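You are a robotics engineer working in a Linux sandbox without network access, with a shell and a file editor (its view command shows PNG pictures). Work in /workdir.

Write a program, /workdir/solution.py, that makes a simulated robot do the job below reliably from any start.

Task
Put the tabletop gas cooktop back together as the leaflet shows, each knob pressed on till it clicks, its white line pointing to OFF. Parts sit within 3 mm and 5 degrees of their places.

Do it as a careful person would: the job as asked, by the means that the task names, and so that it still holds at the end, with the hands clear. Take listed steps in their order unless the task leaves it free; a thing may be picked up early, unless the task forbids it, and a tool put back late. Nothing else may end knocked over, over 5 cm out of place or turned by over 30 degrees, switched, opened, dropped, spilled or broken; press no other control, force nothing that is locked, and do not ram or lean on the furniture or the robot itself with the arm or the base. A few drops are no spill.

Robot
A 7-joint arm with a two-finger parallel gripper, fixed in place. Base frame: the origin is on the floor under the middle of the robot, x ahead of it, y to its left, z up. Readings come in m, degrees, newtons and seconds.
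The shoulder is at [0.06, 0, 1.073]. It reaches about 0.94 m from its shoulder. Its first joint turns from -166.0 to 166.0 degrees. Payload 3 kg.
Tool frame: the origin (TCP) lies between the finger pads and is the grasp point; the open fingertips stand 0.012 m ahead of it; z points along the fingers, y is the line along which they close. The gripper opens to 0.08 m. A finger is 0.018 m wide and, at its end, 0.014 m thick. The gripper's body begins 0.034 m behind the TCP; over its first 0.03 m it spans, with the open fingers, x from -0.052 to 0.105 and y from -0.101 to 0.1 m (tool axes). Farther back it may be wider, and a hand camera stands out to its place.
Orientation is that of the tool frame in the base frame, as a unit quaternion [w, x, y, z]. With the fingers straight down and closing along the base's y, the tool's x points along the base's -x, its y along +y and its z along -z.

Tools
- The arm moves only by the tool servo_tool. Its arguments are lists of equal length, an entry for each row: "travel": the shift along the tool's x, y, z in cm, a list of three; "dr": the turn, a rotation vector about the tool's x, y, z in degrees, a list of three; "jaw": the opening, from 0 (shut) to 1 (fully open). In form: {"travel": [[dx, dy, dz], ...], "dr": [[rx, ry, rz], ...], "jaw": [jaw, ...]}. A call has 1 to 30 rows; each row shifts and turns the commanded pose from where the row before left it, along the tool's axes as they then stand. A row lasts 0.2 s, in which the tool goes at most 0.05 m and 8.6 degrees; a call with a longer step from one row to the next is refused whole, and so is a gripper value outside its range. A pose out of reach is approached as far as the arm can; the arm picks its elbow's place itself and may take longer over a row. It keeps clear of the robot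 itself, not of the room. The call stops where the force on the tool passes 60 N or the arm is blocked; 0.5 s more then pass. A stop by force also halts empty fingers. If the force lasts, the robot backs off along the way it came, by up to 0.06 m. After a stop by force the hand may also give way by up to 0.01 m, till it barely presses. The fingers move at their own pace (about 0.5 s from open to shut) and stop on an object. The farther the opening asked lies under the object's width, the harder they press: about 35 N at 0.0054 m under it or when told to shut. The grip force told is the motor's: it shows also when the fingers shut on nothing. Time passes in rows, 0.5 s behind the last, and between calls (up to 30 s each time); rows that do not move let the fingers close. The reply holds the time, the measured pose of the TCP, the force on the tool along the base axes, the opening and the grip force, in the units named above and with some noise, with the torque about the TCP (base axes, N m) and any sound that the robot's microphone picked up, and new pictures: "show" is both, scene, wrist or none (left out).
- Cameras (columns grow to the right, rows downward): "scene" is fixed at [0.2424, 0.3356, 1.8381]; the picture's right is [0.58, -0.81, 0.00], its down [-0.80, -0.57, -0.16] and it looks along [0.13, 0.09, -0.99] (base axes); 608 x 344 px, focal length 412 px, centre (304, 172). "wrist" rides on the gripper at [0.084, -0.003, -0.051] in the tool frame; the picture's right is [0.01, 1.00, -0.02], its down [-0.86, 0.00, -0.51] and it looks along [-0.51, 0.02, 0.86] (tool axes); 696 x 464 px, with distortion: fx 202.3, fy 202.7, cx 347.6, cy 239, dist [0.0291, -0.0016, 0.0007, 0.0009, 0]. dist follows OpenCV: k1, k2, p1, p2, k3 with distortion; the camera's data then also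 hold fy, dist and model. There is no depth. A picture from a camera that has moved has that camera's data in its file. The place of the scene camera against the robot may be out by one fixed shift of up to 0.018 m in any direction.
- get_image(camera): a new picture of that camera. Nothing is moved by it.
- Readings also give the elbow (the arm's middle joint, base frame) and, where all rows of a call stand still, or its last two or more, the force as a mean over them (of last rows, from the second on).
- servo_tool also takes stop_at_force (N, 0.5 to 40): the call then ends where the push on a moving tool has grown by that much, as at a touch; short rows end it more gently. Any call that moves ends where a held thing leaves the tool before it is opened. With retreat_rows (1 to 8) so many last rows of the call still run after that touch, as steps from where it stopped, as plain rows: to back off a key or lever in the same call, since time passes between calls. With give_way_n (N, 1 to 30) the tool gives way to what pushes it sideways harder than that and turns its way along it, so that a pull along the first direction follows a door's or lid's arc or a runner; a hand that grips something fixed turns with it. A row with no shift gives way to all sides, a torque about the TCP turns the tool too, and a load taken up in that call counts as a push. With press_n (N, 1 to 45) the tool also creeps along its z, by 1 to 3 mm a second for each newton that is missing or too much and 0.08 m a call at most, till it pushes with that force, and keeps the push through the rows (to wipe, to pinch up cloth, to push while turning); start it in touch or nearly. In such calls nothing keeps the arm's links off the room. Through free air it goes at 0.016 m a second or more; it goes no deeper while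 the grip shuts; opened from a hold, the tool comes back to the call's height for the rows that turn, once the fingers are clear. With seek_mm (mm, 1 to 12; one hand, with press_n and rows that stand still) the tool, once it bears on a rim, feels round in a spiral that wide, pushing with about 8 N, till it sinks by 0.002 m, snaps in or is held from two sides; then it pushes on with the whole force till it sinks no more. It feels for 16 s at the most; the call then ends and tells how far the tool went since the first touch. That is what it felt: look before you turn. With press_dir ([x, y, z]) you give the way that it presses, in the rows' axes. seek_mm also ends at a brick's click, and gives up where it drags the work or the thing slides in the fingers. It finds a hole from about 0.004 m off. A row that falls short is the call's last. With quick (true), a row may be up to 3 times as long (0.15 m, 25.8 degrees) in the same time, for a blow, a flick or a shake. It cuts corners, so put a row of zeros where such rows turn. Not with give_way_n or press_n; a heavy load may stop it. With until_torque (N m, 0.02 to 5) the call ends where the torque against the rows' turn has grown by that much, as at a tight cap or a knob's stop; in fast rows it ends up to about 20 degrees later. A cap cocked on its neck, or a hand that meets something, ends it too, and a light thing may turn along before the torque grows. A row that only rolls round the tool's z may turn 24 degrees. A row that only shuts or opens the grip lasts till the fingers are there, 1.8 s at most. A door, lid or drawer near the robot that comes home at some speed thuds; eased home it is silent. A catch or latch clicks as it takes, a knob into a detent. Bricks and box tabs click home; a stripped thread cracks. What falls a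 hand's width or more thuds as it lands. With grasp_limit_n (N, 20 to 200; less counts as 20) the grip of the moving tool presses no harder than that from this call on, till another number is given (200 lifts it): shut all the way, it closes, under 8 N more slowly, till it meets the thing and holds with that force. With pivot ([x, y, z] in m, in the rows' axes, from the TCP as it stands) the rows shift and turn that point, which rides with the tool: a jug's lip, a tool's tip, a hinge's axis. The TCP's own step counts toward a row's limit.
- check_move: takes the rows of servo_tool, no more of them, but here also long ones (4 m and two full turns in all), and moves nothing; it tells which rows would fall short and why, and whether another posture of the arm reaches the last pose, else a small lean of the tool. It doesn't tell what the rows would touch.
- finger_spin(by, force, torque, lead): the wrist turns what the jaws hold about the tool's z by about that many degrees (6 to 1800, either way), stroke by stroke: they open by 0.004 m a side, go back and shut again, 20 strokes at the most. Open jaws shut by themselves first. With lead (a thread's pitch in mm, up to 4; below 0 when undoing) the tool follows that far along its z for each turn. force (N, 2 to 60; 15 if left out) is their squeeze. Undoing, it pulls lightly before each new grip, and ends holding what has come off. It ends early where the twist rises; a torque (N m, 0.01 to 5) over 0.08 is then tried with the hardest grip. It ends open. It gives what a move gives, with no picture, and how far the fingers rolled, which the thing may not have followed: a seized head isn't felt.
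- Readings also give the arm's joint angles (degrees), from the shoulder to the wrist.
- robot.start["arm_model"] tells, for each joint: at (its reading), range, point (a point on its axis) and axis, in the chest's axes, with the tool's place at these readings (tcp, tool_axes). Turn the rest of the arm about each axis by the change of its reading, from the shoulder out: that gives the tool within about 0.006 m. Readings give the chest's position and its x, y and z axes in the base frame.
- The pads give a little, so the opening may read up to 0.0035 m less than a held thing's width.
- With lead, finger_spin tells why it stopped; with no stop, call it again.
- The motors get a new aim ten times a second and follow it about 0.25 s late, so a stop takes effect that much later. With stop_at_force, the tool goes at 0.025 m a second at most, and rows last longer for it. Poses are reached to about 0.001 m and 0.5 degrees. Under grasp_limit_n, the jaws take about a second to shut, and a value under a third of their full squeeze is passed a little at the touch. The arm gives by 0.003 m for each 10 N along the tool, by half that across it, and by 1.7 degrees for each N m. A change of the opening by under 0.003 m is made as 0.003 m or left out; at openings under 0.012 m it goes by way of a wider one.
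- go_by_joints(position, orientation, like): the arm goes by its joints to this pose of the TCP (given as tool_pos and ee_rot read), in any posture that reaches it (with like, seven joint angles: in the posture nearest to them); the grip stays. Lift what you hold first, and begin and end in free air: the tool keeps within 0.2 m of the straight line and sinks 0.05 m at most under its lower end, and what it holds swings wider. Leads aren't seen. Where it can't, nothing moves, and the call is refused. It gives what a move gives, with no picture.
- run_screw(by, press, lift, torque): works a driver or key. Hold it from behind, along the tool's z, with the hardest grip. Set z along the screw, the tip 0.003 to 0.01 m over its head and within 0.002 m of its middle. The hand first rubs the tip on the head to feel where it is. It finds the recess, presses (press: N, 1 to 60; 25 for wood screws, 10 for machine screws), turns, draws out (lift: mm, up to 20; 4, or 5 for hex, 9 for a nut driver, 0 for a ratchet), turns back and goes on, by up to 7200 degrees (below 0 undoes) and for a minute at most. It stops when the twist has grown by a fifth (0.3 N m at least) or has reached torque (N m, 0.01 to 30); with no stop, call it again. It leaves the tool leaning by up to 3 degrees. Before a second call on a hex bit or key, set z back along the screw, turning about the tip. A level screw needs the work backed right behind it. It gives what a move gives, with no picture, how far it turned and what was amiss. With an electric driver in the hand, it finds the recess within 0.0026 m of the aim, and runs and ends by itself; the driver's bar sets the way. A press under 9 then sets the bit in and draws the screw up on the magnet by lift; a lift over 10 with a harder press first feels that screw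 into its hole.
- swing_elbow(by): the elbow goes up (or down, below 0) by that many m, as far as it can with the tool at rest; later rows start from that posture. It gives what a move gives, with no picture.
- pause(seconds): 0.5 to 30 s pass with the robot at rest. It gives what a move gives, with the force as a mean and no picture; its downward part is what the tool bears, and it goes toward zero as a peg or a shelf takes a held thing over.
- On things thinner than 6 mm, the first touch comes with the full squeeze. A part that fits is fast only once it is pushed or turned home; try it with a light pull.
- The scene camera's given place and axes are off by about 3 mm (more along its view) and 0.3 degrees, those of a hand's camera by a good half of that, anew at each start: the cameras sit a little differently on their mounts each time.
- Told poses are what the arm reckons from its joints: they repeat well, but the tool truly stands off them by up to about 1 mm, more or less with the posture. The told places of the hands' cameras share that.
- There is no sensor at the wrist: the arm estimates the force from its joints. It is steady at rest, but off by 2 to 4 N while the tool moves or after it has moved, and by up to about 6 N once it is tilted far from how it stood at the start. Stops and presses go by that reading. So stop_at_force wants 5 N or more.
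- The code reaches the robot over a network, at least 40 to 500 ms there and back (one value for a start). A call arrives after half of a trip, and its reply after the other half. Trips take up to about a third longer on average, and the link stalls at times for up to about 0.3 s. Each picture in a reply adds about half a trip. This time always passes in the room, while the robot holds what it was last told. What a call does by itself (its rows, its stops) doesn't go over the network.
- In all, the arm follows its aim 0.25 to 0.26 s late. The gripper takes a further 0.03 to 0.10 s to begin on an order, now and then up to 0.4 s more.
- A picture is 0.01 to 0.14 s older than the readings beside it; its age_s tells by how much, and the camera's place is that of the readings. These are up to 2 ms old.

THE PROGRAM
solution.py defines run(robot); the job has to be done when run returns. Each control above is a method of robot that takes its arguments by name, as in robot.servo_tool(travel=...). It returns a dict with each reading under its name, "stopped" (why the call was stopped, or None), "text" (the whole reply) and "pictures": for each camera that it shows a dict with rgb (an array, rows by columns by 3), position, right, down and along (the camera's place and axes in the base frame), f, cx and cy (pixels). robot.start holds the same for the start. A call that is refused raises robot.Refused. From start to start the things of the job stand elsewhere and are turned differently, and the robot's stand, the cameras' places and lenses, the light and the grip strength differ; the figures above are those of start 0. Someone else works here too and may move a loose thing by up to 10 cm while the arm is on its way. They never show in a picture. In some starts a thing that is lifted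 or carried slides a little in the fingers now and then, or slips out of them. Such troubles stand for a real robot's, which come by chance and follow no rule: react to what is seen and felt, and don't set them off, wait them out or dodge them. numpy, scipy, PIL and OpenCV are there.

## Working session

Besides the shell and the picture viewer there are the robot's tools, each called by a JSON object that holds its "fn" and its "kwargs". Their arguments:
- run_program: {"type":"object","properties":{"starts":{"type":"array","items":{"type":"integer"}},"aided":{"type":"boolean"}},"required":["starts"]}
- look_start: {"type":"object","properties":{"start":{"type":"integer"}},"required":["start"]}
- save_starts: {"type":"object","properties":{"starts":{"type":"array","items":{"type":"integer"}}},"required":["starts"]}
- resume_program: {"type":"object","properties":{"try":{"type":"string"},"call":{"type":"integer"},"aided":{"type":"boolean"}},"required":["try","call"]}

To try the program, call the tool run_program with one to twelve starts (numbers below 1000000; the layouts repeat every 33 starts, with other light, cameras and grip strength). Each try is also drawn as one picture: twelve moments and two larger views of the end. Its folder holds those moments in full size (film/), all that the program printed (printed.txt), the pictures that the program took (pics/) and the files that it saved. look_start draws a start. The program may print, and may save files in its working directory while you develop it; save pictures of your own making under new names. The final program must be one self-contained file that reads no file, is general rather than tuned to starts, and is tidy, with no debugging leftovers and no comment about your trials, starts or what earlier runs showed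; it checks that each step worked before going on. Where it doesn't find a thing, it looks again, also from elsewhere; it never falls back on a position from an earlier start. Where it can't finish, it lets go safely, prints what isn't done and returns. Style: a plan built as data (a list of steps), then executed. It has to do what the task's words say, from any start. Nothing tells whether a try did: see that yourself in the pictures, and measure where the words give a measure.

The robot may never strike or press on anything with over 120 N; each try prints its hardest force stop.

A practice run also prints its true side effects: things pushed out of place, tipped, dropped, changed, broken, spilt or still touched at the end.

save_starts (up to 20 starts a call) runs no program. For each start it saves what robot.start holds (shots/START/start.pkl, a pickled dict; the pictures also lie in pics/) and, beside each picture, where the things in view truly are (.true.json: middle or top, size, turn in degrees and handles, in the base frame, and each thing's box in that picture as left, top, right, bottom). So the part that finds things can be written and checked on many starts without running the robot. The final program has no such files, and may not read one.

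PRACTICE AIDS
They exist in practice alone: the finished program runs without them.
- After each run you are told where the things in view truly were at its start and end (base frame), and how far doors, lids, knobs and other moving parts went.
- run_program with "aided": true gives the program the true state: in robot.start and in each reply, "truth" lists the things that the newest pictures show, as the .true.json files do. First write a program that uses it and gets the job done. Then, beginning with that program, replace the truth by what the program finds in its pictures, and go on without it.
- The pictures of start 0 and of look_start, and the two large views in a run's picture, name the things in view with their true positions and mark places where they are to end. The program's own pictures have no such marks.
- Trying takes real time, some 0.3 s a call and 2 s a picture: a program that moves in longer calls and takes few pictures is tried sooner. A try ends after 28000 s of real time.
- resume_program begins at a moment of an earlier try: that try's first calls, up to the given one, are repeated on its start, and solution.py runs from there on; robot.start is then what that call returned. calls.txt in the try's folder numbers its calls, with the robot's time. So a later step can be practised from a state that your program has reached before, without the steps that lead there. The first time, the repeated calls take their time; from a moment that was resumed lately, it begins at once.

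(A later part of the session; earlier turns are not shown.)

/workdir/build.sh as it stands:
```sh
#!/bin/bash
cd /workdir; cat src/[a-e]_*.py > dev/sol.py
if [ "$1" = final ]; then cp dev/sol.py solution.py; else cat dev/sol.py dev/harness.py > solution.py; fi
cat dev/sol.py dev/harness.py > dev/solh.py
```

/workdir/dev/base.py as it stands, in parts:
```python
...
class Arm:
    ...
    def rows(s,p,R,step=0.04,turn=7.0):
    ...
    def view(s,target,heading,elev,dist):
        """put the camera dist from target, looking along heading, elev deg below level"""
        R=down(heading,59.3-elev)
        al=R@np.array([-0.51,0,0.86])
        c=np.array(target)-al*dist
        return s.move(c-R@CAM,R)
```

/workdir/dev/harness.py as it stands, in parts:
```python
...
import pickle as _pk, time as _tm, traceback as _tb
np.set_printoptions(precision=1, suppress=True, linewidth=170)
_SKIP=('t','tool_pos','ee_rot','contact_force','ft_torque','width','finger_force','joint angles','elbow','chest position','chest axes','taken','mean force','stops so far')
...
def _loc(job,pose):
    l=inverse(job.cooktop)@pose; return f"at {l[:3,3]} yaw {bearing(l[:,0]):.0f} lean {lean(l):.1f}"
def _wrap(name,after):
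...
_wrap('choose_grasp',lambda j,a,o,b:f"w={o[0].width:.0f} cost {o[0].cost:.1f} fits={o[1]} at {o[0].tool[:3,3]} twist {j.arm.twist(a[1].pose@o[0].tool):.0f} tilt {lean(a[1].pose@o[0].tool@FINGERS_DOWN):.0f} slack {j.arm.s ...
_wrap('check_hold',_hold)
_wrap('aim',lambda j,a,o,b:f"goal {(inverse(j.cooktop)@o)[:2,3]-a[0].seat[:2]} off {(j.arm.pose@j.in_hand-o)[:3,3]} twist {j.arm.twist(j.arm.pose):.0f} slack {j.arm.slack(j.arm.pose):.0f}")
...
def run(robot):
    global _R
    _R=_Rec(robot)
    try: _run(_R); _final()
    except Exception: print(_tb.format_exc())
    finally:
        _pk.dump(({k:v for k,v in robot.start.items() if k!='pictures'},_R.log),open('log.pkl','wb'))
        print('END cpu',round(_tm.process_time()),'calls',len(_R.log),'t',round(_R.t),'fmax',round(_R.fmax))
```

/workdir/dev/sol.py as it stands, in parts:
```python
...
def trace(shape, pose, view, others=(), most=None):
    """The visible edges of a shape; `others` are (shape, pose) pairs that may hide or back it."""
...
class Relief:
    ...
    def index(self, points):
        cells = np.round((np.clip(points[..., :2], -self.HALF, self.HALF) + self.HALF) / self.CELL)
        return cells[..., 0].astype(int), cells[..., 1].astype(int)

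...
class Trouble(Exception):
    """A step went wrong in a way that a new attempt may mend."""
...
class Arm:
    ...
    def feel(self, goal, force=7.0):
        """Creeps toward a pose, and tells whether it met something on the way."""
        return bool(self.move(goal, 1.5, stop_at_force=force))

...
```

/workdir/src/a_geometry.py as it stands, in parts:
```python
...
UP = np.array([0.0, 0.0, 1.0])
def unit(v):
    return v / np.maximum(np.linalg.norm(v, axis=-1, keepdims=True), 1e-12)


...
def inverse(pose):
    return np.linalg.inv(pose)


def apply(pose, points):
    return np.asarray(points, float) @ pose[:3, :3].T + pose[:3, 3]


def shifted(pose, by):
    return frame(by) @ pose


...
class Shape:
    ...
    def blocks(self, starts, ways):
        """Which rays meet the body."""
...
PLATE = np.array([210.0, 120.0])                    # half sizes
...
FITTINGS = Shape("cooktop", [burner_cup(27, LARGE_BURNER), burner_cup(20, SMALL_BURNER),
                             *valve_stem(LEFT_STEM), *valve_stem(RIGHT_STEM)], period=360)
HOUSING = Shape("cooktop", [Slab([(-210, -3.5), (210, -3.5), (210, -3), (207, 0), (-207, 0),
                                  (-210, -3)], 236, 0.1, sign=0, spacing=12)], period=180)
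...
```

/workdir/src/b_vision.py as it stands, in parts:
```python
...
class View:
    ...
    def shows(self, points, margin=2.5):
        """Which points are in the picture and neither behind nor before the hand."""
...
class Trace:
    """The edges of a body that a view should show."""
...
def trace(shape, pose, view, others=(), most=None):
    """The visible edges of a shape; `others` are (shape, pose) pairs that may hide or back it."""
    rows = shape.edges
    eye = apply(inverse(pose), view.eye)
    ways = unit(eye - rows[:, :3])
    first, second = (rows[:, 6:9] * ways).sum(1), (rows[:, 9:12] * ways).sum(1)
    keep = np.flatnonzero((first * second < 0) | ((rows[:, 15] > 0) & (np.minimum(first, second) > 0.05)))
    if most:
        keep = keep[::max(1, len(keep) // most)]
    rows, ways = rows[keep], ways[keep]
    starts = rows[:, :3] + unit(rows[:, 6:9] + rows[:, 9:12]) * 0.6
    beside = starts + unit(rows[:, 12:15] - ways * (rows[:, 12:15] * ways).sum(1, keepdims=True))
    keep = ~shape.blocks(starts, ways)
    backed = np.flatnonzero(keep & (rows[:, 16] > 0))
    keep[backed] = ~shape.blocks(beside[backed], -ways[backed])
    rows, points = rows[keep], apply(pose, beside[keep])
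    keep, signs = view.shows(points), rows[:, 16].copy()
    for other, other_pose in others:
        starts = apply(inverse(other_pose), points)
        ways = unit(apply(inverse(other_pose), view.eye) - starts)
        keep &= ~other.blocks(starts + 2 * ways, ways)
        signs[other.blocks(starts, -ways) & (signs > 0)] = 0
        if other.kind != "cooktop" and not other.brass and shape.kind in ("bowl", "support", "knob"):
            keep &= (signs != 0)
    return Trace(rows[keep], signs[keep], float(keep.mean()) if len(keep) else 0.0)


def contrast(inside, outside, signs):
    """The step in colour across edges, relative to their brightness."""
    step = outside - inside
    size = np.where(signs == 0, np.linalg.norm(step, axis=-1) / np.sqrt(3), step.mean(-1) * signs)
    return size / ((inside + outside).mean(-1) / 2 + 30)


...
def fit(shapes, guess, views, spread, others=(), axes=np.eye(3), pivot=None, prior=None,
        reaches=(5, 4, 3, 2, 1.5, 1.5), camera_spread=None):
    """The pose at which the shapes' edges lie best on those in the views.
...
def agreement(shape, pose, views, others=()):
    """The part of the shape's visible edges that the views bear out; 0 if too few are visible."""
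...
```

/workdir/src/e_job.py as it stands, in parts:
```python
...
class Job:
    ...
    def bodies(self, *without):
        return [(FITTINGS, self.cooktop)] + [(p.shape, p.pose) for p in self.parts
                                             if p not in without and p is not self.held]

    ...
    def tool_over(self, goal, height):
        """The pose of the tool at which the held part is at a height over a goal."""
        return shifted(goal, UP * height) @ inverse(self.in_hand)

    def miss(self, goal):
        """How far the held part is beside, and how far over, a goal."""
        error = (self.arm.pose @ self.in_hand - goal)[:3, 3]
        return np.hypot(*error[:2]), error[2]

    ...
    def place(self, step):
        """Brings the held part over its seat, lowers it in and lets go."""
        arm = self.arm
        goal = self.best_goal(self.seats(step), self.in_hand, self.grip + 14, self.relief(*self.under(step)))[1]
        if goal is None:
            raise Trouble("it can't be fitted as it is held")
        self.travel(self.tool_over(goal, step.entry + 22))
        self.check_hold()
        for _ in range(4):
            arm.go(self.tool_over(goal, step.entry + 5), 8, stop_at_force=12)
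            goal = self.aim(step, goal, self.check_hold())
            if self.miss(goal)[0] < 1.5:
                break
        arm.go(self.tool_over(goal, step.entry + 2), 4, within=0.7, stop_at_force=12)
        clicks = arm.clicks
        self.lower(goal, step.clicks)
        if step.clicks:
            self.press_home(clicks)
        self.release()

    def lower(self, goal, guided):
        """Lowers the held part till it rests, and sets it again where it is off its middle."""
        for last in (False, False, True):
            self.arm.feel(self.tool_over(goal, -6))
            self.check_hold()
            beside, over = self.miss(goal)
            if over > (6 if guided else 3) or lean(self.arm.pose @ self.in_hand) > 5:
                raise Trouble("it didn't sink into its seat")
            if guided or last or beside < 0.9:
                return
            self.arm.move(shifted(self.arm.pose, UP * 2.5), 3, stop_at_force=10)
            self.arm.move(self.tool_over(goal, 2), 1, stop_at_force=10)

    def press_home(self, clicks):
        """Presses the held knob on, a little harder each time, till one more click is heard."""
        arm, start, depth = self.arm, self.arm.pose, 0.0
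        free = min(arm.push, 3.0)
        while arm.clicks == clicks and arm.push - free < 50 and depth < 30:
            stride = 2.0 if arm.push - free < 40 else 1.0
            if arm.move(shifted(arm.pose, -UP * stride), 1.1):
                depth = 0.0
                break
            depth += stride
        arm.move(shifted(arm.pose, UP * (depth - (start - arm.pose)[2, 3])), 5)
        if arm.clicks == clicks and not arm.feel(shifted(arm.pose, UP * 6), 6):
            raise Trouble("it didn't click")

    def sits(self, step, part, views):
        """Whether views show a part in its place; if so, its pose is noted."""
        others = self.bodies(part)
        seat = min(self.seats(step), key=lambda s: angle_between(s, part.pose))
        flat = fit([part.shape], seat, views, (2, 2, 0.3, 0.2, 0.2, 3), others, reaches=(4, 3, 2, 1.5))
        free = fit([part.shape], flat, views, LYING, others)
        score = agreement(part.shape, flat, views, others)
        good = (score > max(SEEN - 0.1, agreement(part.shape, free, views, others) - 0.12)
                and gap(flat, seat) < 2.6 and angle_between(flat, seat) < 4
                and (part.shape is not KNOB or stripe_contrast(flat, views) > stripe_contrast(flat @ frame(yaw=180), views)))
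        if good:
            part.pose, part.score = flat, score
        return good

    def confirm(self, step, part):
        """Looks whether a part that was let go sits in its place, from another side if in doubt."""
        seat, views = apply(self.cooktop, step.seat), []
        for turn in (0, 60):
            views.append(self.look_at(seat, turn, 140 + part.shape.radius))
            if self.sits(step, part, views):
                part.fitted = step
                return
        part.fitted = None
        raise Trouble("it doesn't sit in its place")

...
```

View /tmp/a.png

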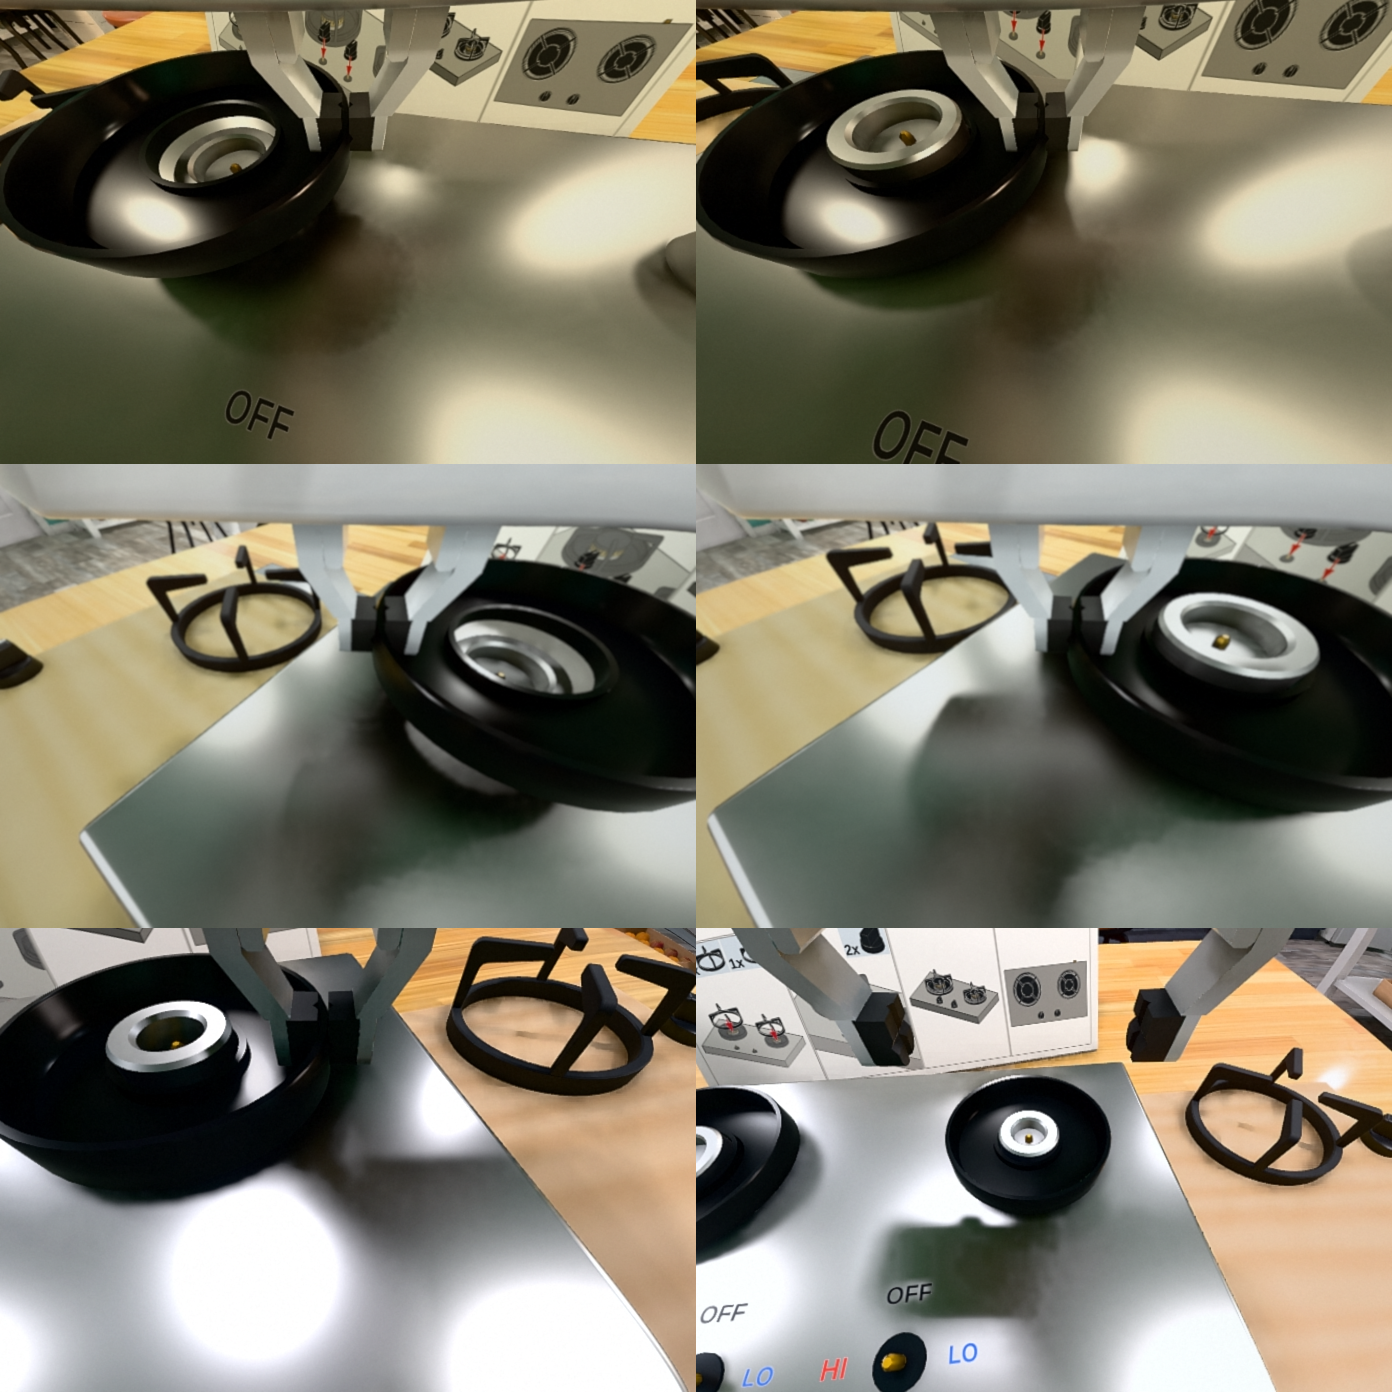

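```bash
cd /workdir && python - <<'EOF'
p='src/b_vision.py'; s=open(p).read()
a=s.index("    rows, points = rows[keep], apply(pose, beside[keep])"); b=s.index("def contrast(")
s=s[:a]+'''    rows, outside, inside = rows[keep], apply(pose, beside[keep]), apply(pose, (3 * starts - 2 * beside)[keep])
    keep, signs = view.shows(outside), rows[:, 16].copy()
    for other, other_pose in others:
        to_other = inverse(other_pose)
        starts = apply(to_other, outside)
        ways = unit(apply(to_other, view.eye) - starts)
        keep &= ~other.blocks(starts + 2 * ways, ways)
        backed = other.blocks(starts, -ways) & (signs > 0)
        signs[backed] = 0
        if other.kind == "cooktop":     # what stands on the plate runs on into its mirror image
            keep &= (np.abs(starts[:, 2]) > 5) | (np.abs(starts[:, :2]) > PLATE).any(1) | (shape.kind == "cooktop")
        elif not other.brass and shape.kind in ("bowl", "support", "knob"):     # black before black
            keep &= ~backed & ~(other.blocks(apply(to_other, inside), -ways) & (signs > 0))
    return Trace(rows[keep], signs[keep], float(keep.mean()) if len(keep) else 0.0)


'''+s[b:]
open(p,'w').write(s)

p='src/e_job.py'; s=open(p).read()
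a=s.index("    def lower(self"); b=s.index("    def press_home")
s=s[:a]+'''    def lower(self, goal, leeway):
        """Lowers the held part till it rests, with a last correction just over its seat."""
        arm = self.arm
        met = (arm.feel(self.tool_over(goal, 3.5))
               or (0.5 < self.miss(goal)[0] < 2.5 and arm.feel(self.tool_over(goal, 2.5)))
               or arm.feel(shifted(arm.pose, -UP * 10)))
        if not met or self.miss(goal)[1] > leeway:
            raise Trouble("it didn't come to rest in its seat")

'''+s[b:]
s=s.replace("self.lower(goal, step.clicks)","self.lower(goal, 6 if step.clicks else 2.8)")
s=s.replace('''    def sits(self, step''','''    def follow_cooktop(self, views):
        """Notes it where views show that the cooktop has been shifted, with all that is on it."""
        shapes, others = [FITTINGS, HOUSING], self.bodies()[1:]
        pose = fit(shapes, self.cooktop, views, (5, 5, 0.1, 0.01, 0.01, 2), others, reaches=(8, 6, 4, 3, 2, 1.5))
        before, after = (np.mean([agreement(s, p, views, others) for s in shapes]) for p in (self.cooktop, pose))
        if after > max(before + 0.15, 0.5):
            for part in self.parts:
                if part.fitted:
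                    part.pose = pose @ inverse(self.cooktop) @ part.pose
            self.cooktop = pose
        return before, after, pose

    def sits(self, step''')
s=s.replace('''            if self.sits(step, part, views):
                part.fitted = step''','''            self.follow_cooktop(views)
            if self.sits(step, part, views):
                part.fitted = step''')
open(p,'w').write(s)

p='dev/harness.py'; s=open(p).read()
s=s.replace("np.set_printoptions(","""import builtins as _bi
_OUT=[]
def print(*a,**k):
    line=' '.join(str(x) for x in a); _OUT.append(line if line[:1]==' ' or line[:3] in('FIN','END') else f'>> [{len(_R.log)}] '+line)
    if line.startswith(('FINAL','END')): _bi.print(line[:170])
np.set_printoptions(""",1)
s=s.replace("""'fmax',round(_R.fmax))
""","""'fmax',round(_R.fmax))
        if not getattr(robot,'replay',0): open('trace.txt','w').write('\\n'.join(_OUT)+'\\n')
""")
s=s.replace("        _pk.dump(","        if not getattr(robot,'replay',0): _pk.dump(")
s=s.replace("_wrap('check_hold'","_wrap('follow_cooktop',lambda j,a,o,b:f\"{o[0]:.2f} {o[1]:.2f} {_loc(j,o[2])}\")\n_wrap('check_hold'")
open(p,'w').write(s)
EOF
./build.sh && python -c "import solution"
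```

```text
(no output)
```

{"fn": "run_program", "kwargs": {"starts": [0,1,2,8], "aided": true}}

```text
start 0: the program ran to its end; ended at 244 s after 141 calls; force stops 0; side effects: none; picture: runs/008_start0/film.png
truly, at the start (base frame, m): large drip bowl middle [0.166, 0.649, 0.757], turned -48.0 degrees; large burner head middle [0.224, 0.5, 0.758], turned 140.0 degrees; large burner cap middle [0.391, 0.346, 0.755], turned -57.0 degrees; large pan support middle [0.29, 0.776, 0.774], turned -48.0 degrees; small drip bowl middle [0.576, 0.209, 0.757], turned 142.0 degrees; small burner head middle [0.466, 0.272, 0.758], turned -95.0 degrees; small burner cap middle [0.295, 0.436, 0.755], turned -74.0 degrees; small pan support middle [0.736, 0.323, 0.774], turned 61.0 degrees; cooktop knob middle [0.08, 0.716, 0.761], turned -54.0 degrees; cooktop knob middle [0.69, 0.147, 0.761], turned -48.0 degrees
truly, at the end (base frame, m): large drip bowl middle [0.428, 0.605, 0.807], turned -78.0 degrees; large burner head middle [0.224, 0.5, 0.758], turned 140.0 degrees; large burner cap middle [0.391, 0.346, 0.755], turned -57.0 degrees; large pan support middle [0.29, 0.776, 0.774], turned -48.0 degrees; small drip bowl middle [0.63, 0.241, 0.757], turned 145.0 degrees; small burner head middle [0.466, 0.272, 0.758], turned -95.0 degrees; small burner cap middle [0.295, 0.436, 0.755], turned -74.0 degrees; small pan support middle [0.736, 0.323, 0.774], turned 61.0 degrees; cooktop knob middle [0.08, 0.716, 0.761], turned -54.0 degrees; cooktop knob middle [0.69, 0.147, 0.761], turned -48.0 degrees; tabletop gas cooktop middle [0.479, 0.509, 0.781], turned -48.0 degrees; cooktop board middle [0.445, 0.478, 0.744], turned -48.0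 degrees; cooktop leaflet middle [0.646, 0.725, 0.872], turned -52.0 degrees
FINAL BAD 1.5/-0 206.7/-50 229.9/-58 201.7/-58 260.7/-72 281.6/-72 221.2/-50/y-0 198.2/-50/y19 382.9/-53/y-6 364.0/-53/y-0 clicks 0
END cpu 16 calls 141 t 243 fmax 3

start 1: the program ran to its end; ended at 564 s after 372 calls; force stops 0; side effects: none; picture: runs/008_start1/film.png
truly, at the start (base frame, m): large drip bowl middle [0.574, 0.509, 0.76], turned -80.0 degrees; large burner head middle [0.523, 0.333, 0.761], turned -12.0 degrees; large burner cap middle [0.605, 0.126, 0.758], turned -26.0 degrees; large pan support middle [0.747, 0.549, 0.777], turned -80.0 degrees; small drip bowl middle [0.682, -0.246, 0.76], turned -70.0 degrees; small burner head middle [0.602, 0.038, 0.761], turned 104.0 degrees; small burner cap middle [0.565, 0.252, 0.758], turned -114.0 degrees; small pan support middle [0.916, -0.176, 0.777], turned -124.0 degrees; cooktop knob middle [0.569, 0.624, 0.764], turned -72.0 degrees; cooktop knob middle [0.708, -0.149, 0.764], turned 111.0 degrees
truly, at the end (base frame, m): large drip bowl middle [0.772, 0.33, 0.81], turned -85.0 degrees; large burner head middle [0.771, 0.33, 0.818], turned -18.0 degrees; large burner cap middle [0.771, 0.331, 0.829], turned -17.0 degrees; large pan support middle [0.773, 0.33, 0.827], turned -80.0 degrees; small drip bowl middle [0.808, 0.113, 0.81], turned -30.0 degrees; small burner head middle [0.808, 0.113, 0.818], turned 114.0 degrees; small burner cap middle [0.808, 0.113, 0.829], turned -135.0 degrees; small pan support middle [0.81, 0.113, 0.827], turned -170.0 degrees; cooktop knob middle [0.665, 0.251, 0.816], turned -82.0 degrees; cooktop knob middle [0.632, -0.104, 0.764], turned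 70.0 degrees; tabletop gas cooktop middle [0.764, 0.222, 0.784], turned -80.0 degrees; cooktop board middle [0.718, 0.214, 0.747], turned -80.0 degrees; cooktop leaflet middle [1.036, 0.269, 0.875], turned -87.0 degrees
FINAL BAD 0.7/-0 0.7/-0 0.4/-1 0.7/-1 0.8/-1 0.7/-1 1.7/-0/y0 1.5/-0/y0 0.3/-1/y-2 89.8/-1/y-2 clicks 1
END cpu 29 calls 372 t 563 fmax 40

start 2: the program ran to its end; ended at 454 s after 293 calls; force stops 0; side effects: none; picture: runs/008_start2/film.png
truly, at the start (base frame, m): large drip bowl middle [0.104, 0.612, 0.755], turned -31.0 degrees; large burner head middle [0.431, 0.384, 0.756], turned 21.0 degrees; large burner cap middle [0.165, 0.488, 0.753], turned -133.0 degrees; large pan support middle [0.186, 0.769, 0.772], turned -31.0 degrees; small drip bowl middle [0.634, 0.272, 0.755], turned 128.0 degrees; small burner head middle [0.35, 0.42, 0.756], turned 54.0 degrees; small burner cap middle [0.519, 0.336, 0.753], turned -89.0 degrees; small pan support middle [0.774, 0.449, 0.772], turned -7.0 degrees; cooktop knob middle [0.005, 0.693, 0.759], turned 174.0 degrees; cooktop knob middle [0.769, 0.277, 0.759], turned -73.0 degrees
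truly, at the end (base frame, m): large drip bowl middle [0.368, 0.646, 0.805], turned -78.0 degrees; large burner head middle [0.369, 0.646, 0.813], turned 110.0 degrees; large burner cap middle [0.369, 0.646, 0.824], turned -148.0 degrees; large pan support middle [0.369, 0.647, 0.822], turned -31.0 degrees; small drip bowl middle [0.558, 0.535, 0.805], turned 157.0 degrees; small burner head middle [0.558, 0.535, 0.813], turned 38.0 degrees; small burner cap middle [0.559, 0.535, 0.824], turned -105.0 degrees; small pan support middle [0.559, 0.535, 0.822], turned -31.0 degrees; cooktop knob middle [0.36, 0.514, 0.811], turned -30.0 degrees; cooktop knob middle [0.438, 0.468, 0.811], turned -31.0 degrees; tabletop gas cooktop middle [0.446, 0.571, 0.779], turned -31.0 degrees; cooktop board middle [0.422, 0.531, 0.742], turned -31.0 degrees; cooktop leaflet middle [0.637, 0.795, 0.87], turned -31.0 degrees
FINAL OK 0.8/-0 1.6/-0 0.7/-1 1.6/-1 0.7/-1 1.9/-1 1.6/-0/y-0 1.9/-0/y-0 0.7/-1/y1 0.6/-1/y-0 clicks 2
END cpu 21 calls 293 t 454 fmax 34

start 8: the program ran to its end; ended at 468 s after 335 calls; force stops 0; side effects: none; picture: runs/008_start8/film.png
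truly, at the start (base frame, m): large drip bowl middle [0.217, 0.706, 0.767], turned -43.0 degrees; large burner head middle [0.423, 0.425, 0.768], turned 29.0 degrees; large burner cap middle [0.283, 0.568, 0.765], turned -65.0 degrees; large pan support middle [0.331, 0.841, 0.784], turned -43.0 degrees; small drip bowl middle [0.706, 0.209, 0.767], turned 107.0 degrees; small burner head middle [0.51, 0.38, 0.768], turned 144.0 degrees; small burner cap middle [0.362, 0.525, 0.765], turned 55.0 degrees; small pan support middle [0.831, 0.41, 0.784], turned 58.0 degrees; cooktop knob middle [0.127, 0.753, 0.771], turned 44.0 degrees; cooktop knob middle [0.892, 0.316, 0.771], turned -179.0 degrees; tabletop gas cooktop middle [0.54, 0.59, 0.791], turned -43.0 degrees; cooktop board middle [0.509, 0.556, 0.754], turned -43.0 degrees
truly, at the end (base frame, m): large drip bowl middle [0.483, 0.682, 0.817], turned -57.0 degrees; large burner head middle [0.482, 0.682, 0.825], turned 46.0 degrees; large burner cap middle [0.482, 0.682, 0.836], turned -78.0 degrees; large pan support middle [0.483, 0.683, 0.834], turned -44.0 degrees; small drip bowl middle [0.641, 0.53, 0.817], turned 80.0 degrees; small burner head middle [0.643, 0.531, 0.825], turned 145.0 degrees; small burner cap middle [0.642, 0.531, 0.836], turned 57.0 degrees; small pan support middle [0.642, 0.531, 0.834], turned 46.0 degrees; cooktop knob middle [0.445, 0.554, 0.823], turned -42.0 degrees; cooktop knob middle [0.51, 0.493, 0.823], turned -43.0 degrees; tabletop gas cooktop middle [0.541, 0.59, 0.791], turned -43.0 degrees; cooktop board middle [0.509, 0.557, 0.754], turned -43.0 degrees; cooktop leaflet middle [0.73, 0.796, 0.882], turned -35.0 degrees
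FINAL BAD 3.0/1 0.4/1 2.2/-0 2.0/-0 2.2/-1 1.1/-0 3.6/1/y-1 1.1/1/y-1 1.5/-1/y1 1.2/-1/y0 clicks 2
END cpu 22 calls 335 t 468 fmax 47
```

```bash
cd /workdir && cat > dev/s.sh <<'EOF'
#!/bin/bash
# short digest of runs: troubles, moves, slides
for d in runs/$1*; do echo "== $d"; grep -E '^>>|!!|##|FINAL|END|Traceback|Error|fits=False' $d/trace.txt | grep -v 'not done' | grep -v "heard: snap'\]" | cut -c1-${2:-170}; done
EOF
chmod +x dev/s.sh; dev/s.sh 008; sed -n '/sits large drip/,$p' runs/008_start0/trace.txt | head -20 | cut -c1-200
```

```text
== runs/008_start0
== runs/008_start1
== runs/008_start2
== runs/008_start8grep: runs/008_start0/trace.txt: No such file or directory
grep: runs/008_start1/trace.txt: No such file or directory
grep: runs/008_start2/trace.txt: No such file or directory
grep: runs/008_start8/trace.txt: No such file or directory
sed: can't read runs/008_start0/trace.txt: No such file or directory
```

```bash
cd /workdir && ls -la runs/008_start0 runs/008_start2; tail -12 dev/harness.py
```

```text
runs/008_start0:
total 1708
drwxr-xr-x  4 agent agent    4096 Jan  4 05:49 .
drwxr-xr-x 15 agent agent    4096 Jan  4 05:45 ..
-rw-r--r--  1 agent agent    3044 Jan  1  1970 calls.txt
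drwxr-xr-x  2 agent agent    4096 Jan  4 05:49 film
-rw-r--r--  1 agent agent 1645473 Jan  1  1970 film.png
drwxr-xr-x  2 agent agent    4096 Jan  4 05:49 pics
-rw-r--r--  1 agent agent     166 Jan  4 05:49 printed.txt
-rw-r--r--  1 agent agent   74409 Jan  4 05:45 solution.py

runs/008_start2:
total 1696
drwxr-xr-x  4 agent agent    4096 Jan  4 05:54 .
drwxr-xr-x 15 agent agent    4096 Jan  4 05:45 ..
-rw-r--r--  1 agent agent    6502 Jan  1  1970 calls.txt
drwxr-xr-x  2 agent agent    4096 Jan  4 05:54 film
-rw-r--r--  1 agent agent 1628602 Jan  1  1970 film.png
drwxr-xr-x  2 agent agent    4096 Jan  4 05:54 pics
-rw-r--r--  1 agent agent     138 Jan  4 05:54 printed.txt
-rw-r--r--  1 agent agent   74409 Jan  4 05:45 solution.py
        out.append(f"{np.hypot(*e[:2]):.1f}/{e[2]:.0f}"+(f"/t{t['tilt']}" if t['tilt'] else '')+(f"/y{dy:.0f}" if s.shape.period else ''))
    print('FINAL','OK' if ok and j.arm.clicks>=2 else 'BAD',' '.join(out),'clicks',j.arm.clicks)
_run=run
def run(robot):
    global _R
    _R=_Rec(robot)
    try: _run(_R); _final()
    except Exception: print(_tb.format_exc())
    finally:
        if not getattr(robot,'replay',0): _pk.dump(({k:v for k,v in robot.start.items() if k!='pictures'},_R.log),open('log.pkl','wb'))
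        print('END cpu',round(_tm.process_time()),'calls',len(_R.log),'t',round(_R.t),'fmax',round(_R.fmax))
        if not getattr(robot,'replay',0): open('trace.txt','w').write('\n'.join(_OUT)+'\n')
```

```bash
cd /workdir && sed -i "s/if not getattr(robot,'replay',0):/if getattr(robot,'replay',0) is not True:/" dev/harness.py && ./build.sh && python -c "import solution"
```

```text
(no output)
```

{"fn": "run_program", "kwargs": {"starts": [0,1,8], "aided": true}}

```text
start 0: the program ran to its end; ended at 473 s after 283 calls; force stops 0; side effects: none; picture: runs/009_start0/film.png
truly, at the start (base frame, m): large drip bowl middle [0.166, 0.649, 0.757], turned -48.0 degrees; large burner head middle [0.224, 0.5, 0.758], turned 140.0 degrees; large burner cap middle [0.391, 0.346, 0.755], turned -57.0 degrees; large pan support middle [0.29, 0.776, 0.774], turned -48.0 degrees; small drip bowl middle [0.576, 0.209, 0.757], turned 142.0 degrees; small burner head middle [0.466, 0.272, 0.758], turned -95.0 degrees; small burner cap middle [0.295, 0.436, 0.755], turned -74.0 degrees; small pan support middle [0.736, 0.323, 0.774], turned 61.0 degrees; cooktop knob middle [0.08, 0.716, 0.761], turned -54.0 degrees; cooktop knob middle [0.69, 0.147, 0.761], turned -48.0 degrees
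truly, at the end (base frame, m): large drip bowl middle [0.428, 0.604, 0.807], turned -96.0 degrees; large burner head middle [0.429, 0.604, 0.815], turned -147.0 degrees; large burner cap middle [0.429, 0.604, 0.826], turned -45.0 degrees; large pan support middle [0.429, 0.604, 0.824], turned -48.0 degrees; small drip bowl middle [0.577, 0.441, 0.807], turned 169.0 degrees; small burner head middle [0.576, 0.442, 0.815], turned -99.0 degrees; small burner cap middle [0.576, 0.441, 0.826], turned -92.0 degrees; small pan support middle [0.578, 0.441, 0.824], turned 42.0 degrees; cooktop knob middle [0.381, 0.48, 0.813], turned -47.0 degrees; cooktop knob middle [0.442, 0.414, 0.813], turned -48.0 degrees; tabletop gas cooktop middle [0.479, 0.509, 0.781], turned -48.0 degrees; cooktop board middle [0.445, 0.478, 0.744], turned -48.0 degrees; cooktop leaflet middle [0.646, 0.725, 0.872], turned -52.0 degrees
FINAL OK 1.0/0 0.3/0 0.0/-1 1.2/-1 0.0/-1 0.7/-1 0.0/0/y-0 1.3/0/y-0 0.9/-1/y1 0.5/-1/y-0 clicks 2
END cpu 21 calls 283 t 472 fmax 9

start 1: the program ran to its end; ended at 407 s after 249 calls; force stops 0; side effects: none; picture: runs/009_start1/film.png
truly, at the start (base frame, m): large drip bowl middle [0.574, 0.509, 0.76], turned -80.0 degrees; large burner head middle [0.523, 0.333, 0.761], turned -12.0 degrees; large burner cap middle [0.605, 0.126, 0.758], turned -26.0 degrees; large pan support middle [0.747, 0.549, 0.777], turned -80.0 degrees; small drip bowl middle [0.682, -0.246, 0.76], turned -70.0 degrees; small burner head middle [0.602, 0.038, 0.761], turned 104.0 degrees; small burner cap middle [0.565, 0.252, 0.758], turned -114.0 degrees; small pan support middle [0.916, -0.176, 0.777], turned -124.0 degrees; cooktop knob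 middle [0.569, 0.624, 0.764], turned -72.0 degrees; cooktop knob middle [0.708, -0.149, 0.764], turned 111.0 degrees
truly, at the end (base frame, m): large drip bowl middle [0.771, 0.331, 0.81], turned -84.0 degrees; large burner head middle [0.771, 0.33, 0.818], turned 57.0 degrees; large burner cap middle [0.771, 0.33, 0.829], turned -17.0 degrees; large pan support middle [0.773, 0.332, 0.827], turned -80.0 degrees; small drip bowl middle [0.808, 0.113, 0.81], turned -29.0 degrees; small burner head middle [0.808, 0.113, 0.818], turned 113.0 degrees; small burner cap middle [0.808, 0.113, 0.829], turned -134.0 degrees; small pan support middle [0.916, -0.176, 0.777], turned -124.0 degrees; cooktop knob middle [0.569, 0.624, 0.764], turned -72.0 degrees; cooktop knob middle [0.708, -0.149, 0.764], turned 111.0 degrees; tabletop gas cooktop middle [0.763, 0.222, 0.784], turned -80.0 degrees; cooktop board middle [0.718, 0.214, 0.747], turned -80.0 degrees; cooktop leaflet middle [1.036, 0.269, 0.875], turned -87.0 degrees
FINAL BAD 0.7/-0 0.7/-0 0.4/-1 0.7/-1 0.4/-1 0.7/-1 2.4/-0/y0 308.9/-50/y-44 384.9/-53/y8 312.8/-53/y-169 clicks 0
END cpu 60 calls 249 t 407 fmax 4

start 8: the program ran to its end; ended at 453 s after 320 calls; force stops 0; side effects: none; picture: runs/009_start8/film.png
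truly, at the start (base frame, m): large drip bowl middle [0.217, 0.706, 0.767], turned -43.0 degrees; large burner head middle [0.423, 0.425, 0.768], turned 29.0 degrees; large burner cap middle [0.283, 0.568, 0.765], turned -65.0 degrees; large pan support middle [0.331, 0.841, 0.784], turned -43.0 degrees; small drip bowl middle [0.706, 0.209, 0.767], turned 107.0 degrees; small burner head middle [0.51, 0.38, 0.768], turned 144.0 degrees; small burner cap middle [0.362, 0.525, 0.765], turned 55.0 degrees; small pan support middle [0.831, 0.41, 0.784], turned 58.0 degrees; cooktop knob middle [0.127, 0.753, 0.771], turned 44.0 degrees; cooktop knob middle [0.892, 0.316, 0.771], turned -179.0 degrees; tabletop gas cooktop middle [0.54, 0.59, 0.791], turned -43.0 degrees; cooktop board middle [0.509, 0.556, 0.754], turned -43.0 degrees
truly, at the end (base frame, m): large drip bowl middle [0.483, 0.682, 0.817], turned -57.0 degrees; large burner head middle [0.482, 0.682, 0.825], turned 46.0 degrees; large burner cap middle [0.482, 0.682, 0.836], turned -78.0 degrees; large pan support middle [0.483, 0.683, 0.834], turned -44.0 degrees; small drip bowl middle [0.642, 0.531, 0.817], turned 123.0 degrees; small burner head middle [0.643, 0.531, 0.825], turned 145.0 degrees; small burner cap middle [0.643, 0.531, 0.836], turned 57.0 degrees; small pan support middle [0.641, 0.532, 0.834], turned 46.0 degrees; cooktop knob middle [0.445, 0.554, 0.823], turned -44.0 degrees; cooktop knob middle [0.51, 0.492, 0.823], turned -43.0 degrees; tabletop gas cooktop middle [0.541, 0.59, 0.791], turned -43.0 degrees; cooktop board middle [0.509, 0.557, 0.754], turned -43.0 degrees; cooktop leaflet middle [0.73, 0.796, 0.882], turned -35.0 degrees
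FINAL OK 2.4/0 1.0/0 1.6/-1 1.8/-1 1.6/-1 1.8/-1 3.0/0/y-1 1.6/0/y-1 1.2/-1/y-1 0.6/-1/y0 clicks 2
END cpu 22 calls 320 t 452 fmax 49
```

```bash
cd /workdir && dev/s.sh 009; grep press_home runs/009*/trace.txt; grep follow runs/009_start8/trace.txt
```

```text
== runs/009_start0
FINAL OK 1.0/0 0.3/0 0.0/-1 1.2/-1 0.0/-1 0.7/-1 0.0/0/y-0 1.3/0/y-0 0.9/-1/y1 0.5/-1/y-0 clicks 2
END cpu 21 calls 283 t 472 fmax 9
== runs/009_start1
>> [200] large pan support: it doesn't sit in its place
>> [202] large pan support: it isn't where it was seen
>> [209] large pan support: it isn't where it was seen
>> [216] large pan support: it isn't where it was seen
>> [224] large pan support: it isn't where it was seen
>> [232] large pan support: it isn't where it was seen
>> [239] large pan support: it isn't where it was seen
>> [246] large pan support: it isn't where it was seen
FINAL BAD 0.7/-0 0.7/-0 0.4/-1 0.7/-1 0.4/-1 0.7/-1 2.4/-0/y0 308.9/-50/y-44 384.9/-53/y8 312.8/-53/y-169 clicks 0
END cpu 60 calls 249 t 407 fmax 4
== runs/009_start8
  [262 t=367 cpu=0.1] choose_grasp w=32 cost 7.0 fits=False at [ 1.9  0.  25. ] twist 163 tilt 40 slack 3
>> [279] right knob: it had to be set down for a better grasp
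FINAL OK 2.4/0 1.0/0 1.6/-1 1.8/-1 1.6/-1 1.8/-1 3.0/0/y-1 1.6/0/y-1 1.2/-1/y-1 0.6/-1/y0 clicks 2
END cpu 22 calls 320 t 452 fmax 49
runs/009_start0/trace.txt:  [250 t=421 cpu=0.0] press_home 57.3:1 62.7:0 61.1:1 44.2:1 40.6:0 30.0:0 27.4:2 27.2:5 26.5:8* 26.5:1
runs/009_start0/trace.txt:  [276 t=463 cpu=0.0] press_home 58.5:0 59.2:-0 61.1:-0 44.4:0 40.8:0 30.1:1 27.5:2 27.4:4 26.0:8* 26.0:2
runs/009_start8/trace.txt:  [255 t=356 cpu=0.0] press_home 28.1:7 28.0:11 28.0:15 28.0:18 27.9:22 27.9:26 27.9:29 27.9:32 27.8:36 27.8:40 27.0:44* 27.0:-0
runs/009_start8/trace.txt:  [313 t=445 cpu=0.0] press_home 27.4:3 27.4:6 27.3:10 27.3:14 27.3:18 27.2:22 27.2:26 27.2:30 27.1:34 27.1:37 26.4:39* 26.4:-2
  [53 t=84 cpu=0.1] follow_cooktop 0.56 0.61 at [ 0.2  0.7 -0.1] yaw 0 lean 0.0
  [79 t=121 cpu=0.1] follow_cooktop 0.58 0.62 at [ 0.2 -0.2 -0. ] yaw 0 lean 0.0
  [102 t=151 cpu=0.0] follow_cooktop 0.28 0.25 at [ 1.3  0.8 -0. ] yaw 0 lean 0.0
  [127 t=182 cpu=0.1] follow_cooktop 0.16 0.28 at [-0.9 -1.9 -0. ] yaw 0 lean 0.0
  [149 t=211 cpu=0.1] follow_cooktop 0.28 0.32 at [ 1.8 -0.1 -0. ] yaw -0 lean 0.0
  [174 t=243 cpu=0.1] follow_cooktop 0.19 0.29 at [-1.  -2.1 -0. ] yaw 0 lean 0.0
  [199 t=276 cpu=0.1] follow_cooktop 0.62 0.64 at [ 0.   0.4 -0. ] yaw 0 lean 0.0
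  [223 t=311 cpu=0.1] follow_cooktop 0.59 0.61 at [ 0.1 -0.2  0. ] yaw 0 lean 0.0
  [259 t=360 cpu=0.1] follow_cooktop 0.46 0.49 at [-0.8  0.4 -0. ] yaw 0 lean 0.0
  [317 t=450 cpu=0.1] follow_cooktop 0.42 0.35 at [-1.5  0.7 -0.1] yaw 1 lean 0.0
```

```bash
cd /workdir && grep -E 'calibrate|feel_plate|aim|release|sits' runs/009_start8/trace.txt | cut -c1-170; echo; grep -E 'calibrate|feel_plate' runs/009_start1/trace.txt; sed -n '/measure large pan/,/>> .202/p' runs/009_start1/trace.txt | cut -c1-200
```

```text
  [16 t=32 cpu=0.0] feel_plate 807.9 seen 807.4 true z 808
  [16 t=32 cpu=0.4] calibrate [536.9 587.2 807.8] -43.18 cam [ 2.2 -0.4 -1.6] [-2.8  0.5 -1.3]/10deg
  [42 t=71 cpu=0.0] aim goal [0.4 0.5] off [-1.5  1.2 21.4] twist 15 slack 25
  [44 t=72 cpu=0.0] aim goal [0.5 0.6] off [ 0.5 -1.3 20.6] twist 15 slack 26
  [47] release at [-105.3   31.5    1. ] yaw 30 lean 0.1 F [-1.7, -1.2, 0.7]
  [53 t=84 cpu=0.0] sits large drip bowl True 0.85 off [-0.2  2.2 -0.4] ERR [ 0.2  1.7 -0.6] tilt 0.0/0
  [69 t=106 cpu=0.0] aim goal [ 0.3 -0.2] off [-0.6  0.7 20.8] twist -7 slack 27
  [73] release at [115.   30.7   0.6] yaw 60 lean 0.1 F [-2.1, 0.7, 0.7]
  [79 t=121 cpu=0.0] sits small drip bowl True 0.76 off [ 0.2  1.2 -0.5] ERR [ 0.2  1.2 -0.7] tilt 0.0/0
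  [95 t=142 cpu=0.0] aim goal [0.7 0.1] off [-1.   0.3 12.3] twist 3 slack 41
  [98] release at [-104.4   30.3    6.9] yaw 60 lean 0.2 F [-2.7, 0.5, -0.2]
  [102 t=151 cpu=0.0] sits large burner head True 0.89 off [ 0.1 -0.6 -0.3] ERR [-0.4  0.4  0.3] tilt 0.1/0
  [117 t=170 cpu=0.0] aim goal [ 0.3 -0.1] off [ 0.2  0.7 13.6] twist 5 slack 19
  [123] release at [115.1  30.3   6.6] yaw 45 lean 0.1 F [-1.4, 1.0, 1.0]
  [127 t=182 cpu=0.0] sits small burner head True 0.90 off [ 0.5 -0.3 -0.2] ERR [-0.6 -0.2  0.4] tilt 0.0/0
  [142 t=202 cpu=0.0] aim goal [-0.  0.] off [-0.1 -0.  10.6] twist 3 slack 41
  [145] release at [-105.4   31.1   21.2] yaw 30 lean 0.3 F [-1.6, -1.4, 0.0]
  [149 t=211 cpu=0.0] sits large burner cap True 0.91 off [-0.6  0.6 -0.5] ERR [-0.2 -0.2  0.3] tilt 0.0/0
  [165 t=232 cpu=0.0] aim goal [-0.  0.] off [ 0.2 -0.2 11.7] twist 4 slack 19
  [169] release at [115.   31.   21.3] yaw 45 lean 0.1 F [-1.7, -0.4, 0.2]
  [174 t=243 cpu=0.0] sits small burner cap True 0.96 off [ 0.   0.7 -0.4] ERR [-0.2 -0.1  0.4] tilt 0.1/0
  [191 t=265 cpu=0.0] aim goal [-0.5  1.1] off [-0.2 -0.4 23. ] twist 36 slack 86
  [195] release at [-105.8   32.2   -0.1] yaw 90 lean 0.4 F [-2.3, -0.4, -0.4]
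  [199 t=276 cpu=0.1] sits large pan support True 0.94 off [-0.8  2.3 -0. ] ERR [-0.2  0.2 -0.3] tilt 0.1/0 dyaw 0.2
  [215 t=299 cpu=0.0] aim goal [0. 0.] off [ 0.2 -0.9 23.5] twist -42 slack 92
  [219] release at [113.9  29.3  -0.1] yaw 90 lean 0.2 F [-0.9, -0.9, -0.3]
  [223 t=311 cpu=0.1] sits small pan support True 0.91 off [-1.5  0.4 -0.1] ERR [-0.5  0.7 -0.3] tilt 0.2/0 dyaw 0.3
  [239 t=335 cpu=0.0] aim goal [0.2 0.3] off [-0.1  0.2 17. ] twist -8 slack 132
  [255] release at [-45.  -87.8   2.4] yaw -0 lean 0.6 F [-2.8, -2.0, -0.3]
  [259 t=360 cpu=0.0] sits left knob True 0.87 off [ 0.   0.2 -0.1] ERR [-1.  -0.   0.8] tilt 0.0/0 dyaw 0.3
  [277] release at [ 200.1 -180.1  -50. ] yaw 0 lean 0.2 F [-2.7, 0.4, -1.5]
  [297 t=424 cpu=0.0] aim goal [-0.1  0.4] off [-1.  -0.7 16.7] twist -1 slack 139
  [313] release at [ 45.1 -87.2   1.7] yaw 0 lean 0.6 F [0.3, 2.5, -1.9]
  [317 t=450 cpu=0.0] sits right knob True 0.91 off [ 0.1  0.2 -0.2] ERR [-0.3  0.4  0.8] tilt 0.0/0 dyaw 0.7

  [16 t=35 cpu=0.0] feel_plate 801.4 seen 802.6 true z 801
  [16 t=35 cpu=0.4] calibrate [759.4 221.8 801.4] -80.25 cam [ 1. -1.  2.] [-0.8  1.  -1.8]/10deg
  [178 t=272 cpu=0.1] measure large pan support True 0.86 at [-325.4   43.3  -49.7] yaw 90 lean 0.9 ERR [-0.2  0.5  0.6] tilt 0.9/0 dyaw 0.0
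  [178 t=272 cpu=0.1] choose_grasp w=7 cost 3.8 fits=True at [-44.6 -44.6  51.4] twist 18 tilt 11 slack 19
  [180 t=274 cpu=0.1] measure large pan support True 0.86 at [-325.3   43.4  -49.7] yaw 90 lean 1.0 ERR [-0.1  0.4  0.6] tilt 1.0/0 dyaw -0.2
  [185 t=282 cpu=0.1] check_hold w=6.9 score 0.83 d=[-0.1  1.2 -0.4] r=[ 0.  -0.1 -0. ] ERR [-0.3  0.6  1.8] tilt 1.0/0 dyaw -0.1 at [-325.7   42.4  -25.5] yaw 90 lean 1.0
  [189 t=288 cpu=0.3] check_hold w=6.9 score 0.73 d=[ 0.  0. -0.] r=[ 0.1 -0.  -0.1] ERR [0.2 0.5 1.7] tilt 0.2/1 dyaw -0.2 at [-105.2   29.9   40.4] yaw 90 lean 0.2
  [191 t=290 cpu=0.3] check_hold w=6.9 score 0.72 d=[ 0.  -0.  -0.3] r=[ 0.   0.2 -0.1] ERR [ 0.4 -0.1  2. ] tilt 0.2/1 dyaw -0.1 at [-104.5   30.    23.7] yaw 90 lean 0.2
  [191 t=290 cpu=0.0] aim goal [-0.4  0.6] off [-0.3 -0.5 23.5] twist 32 slack 105
  [194] release at [-106.1   31.5   -0.1] yaw 90 lean 0.3 F [0.0, -0.5, 2.6]
  [198 t=301 cpu=0.1] follow_cooktop 0.26 0.37 at [ 0.1 -2.8  0. ] yaw 0 lean 0.0
  [198 t=301 cpu=0.1] sits large pan support False 0.86 off [-1.1  1.5 -0.1] ERR [-0.6 -0.4  0.2] tilt 0.3/0 dyaw -0.2
  [200 t=304 cpu=0.1] follow_cooktop 0.46 0.55 at [ 1.7 -0.7 -0.1] yaw -1 lean 0.0
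  [200 t=304 cpu=0.1] sits large pan support False 0.86 off [-1.1  1.5 -0.1] ERR [-0.6 -0.4  0.2] tilt 0.3/0 dyaw -0.2
>> [200] large pan support: it doesn't sit in its place
  [202 t=308 cpu=1.2] measure large pan support False 0.86 at [-106.1   31.5   -0.1] yaw 90 lean 0.3 ERR [-0.6 -0.4  0.2] tilt 0.3/0 dyaw -0.2
>> [202] large pan support: it isn't where it was seen
```

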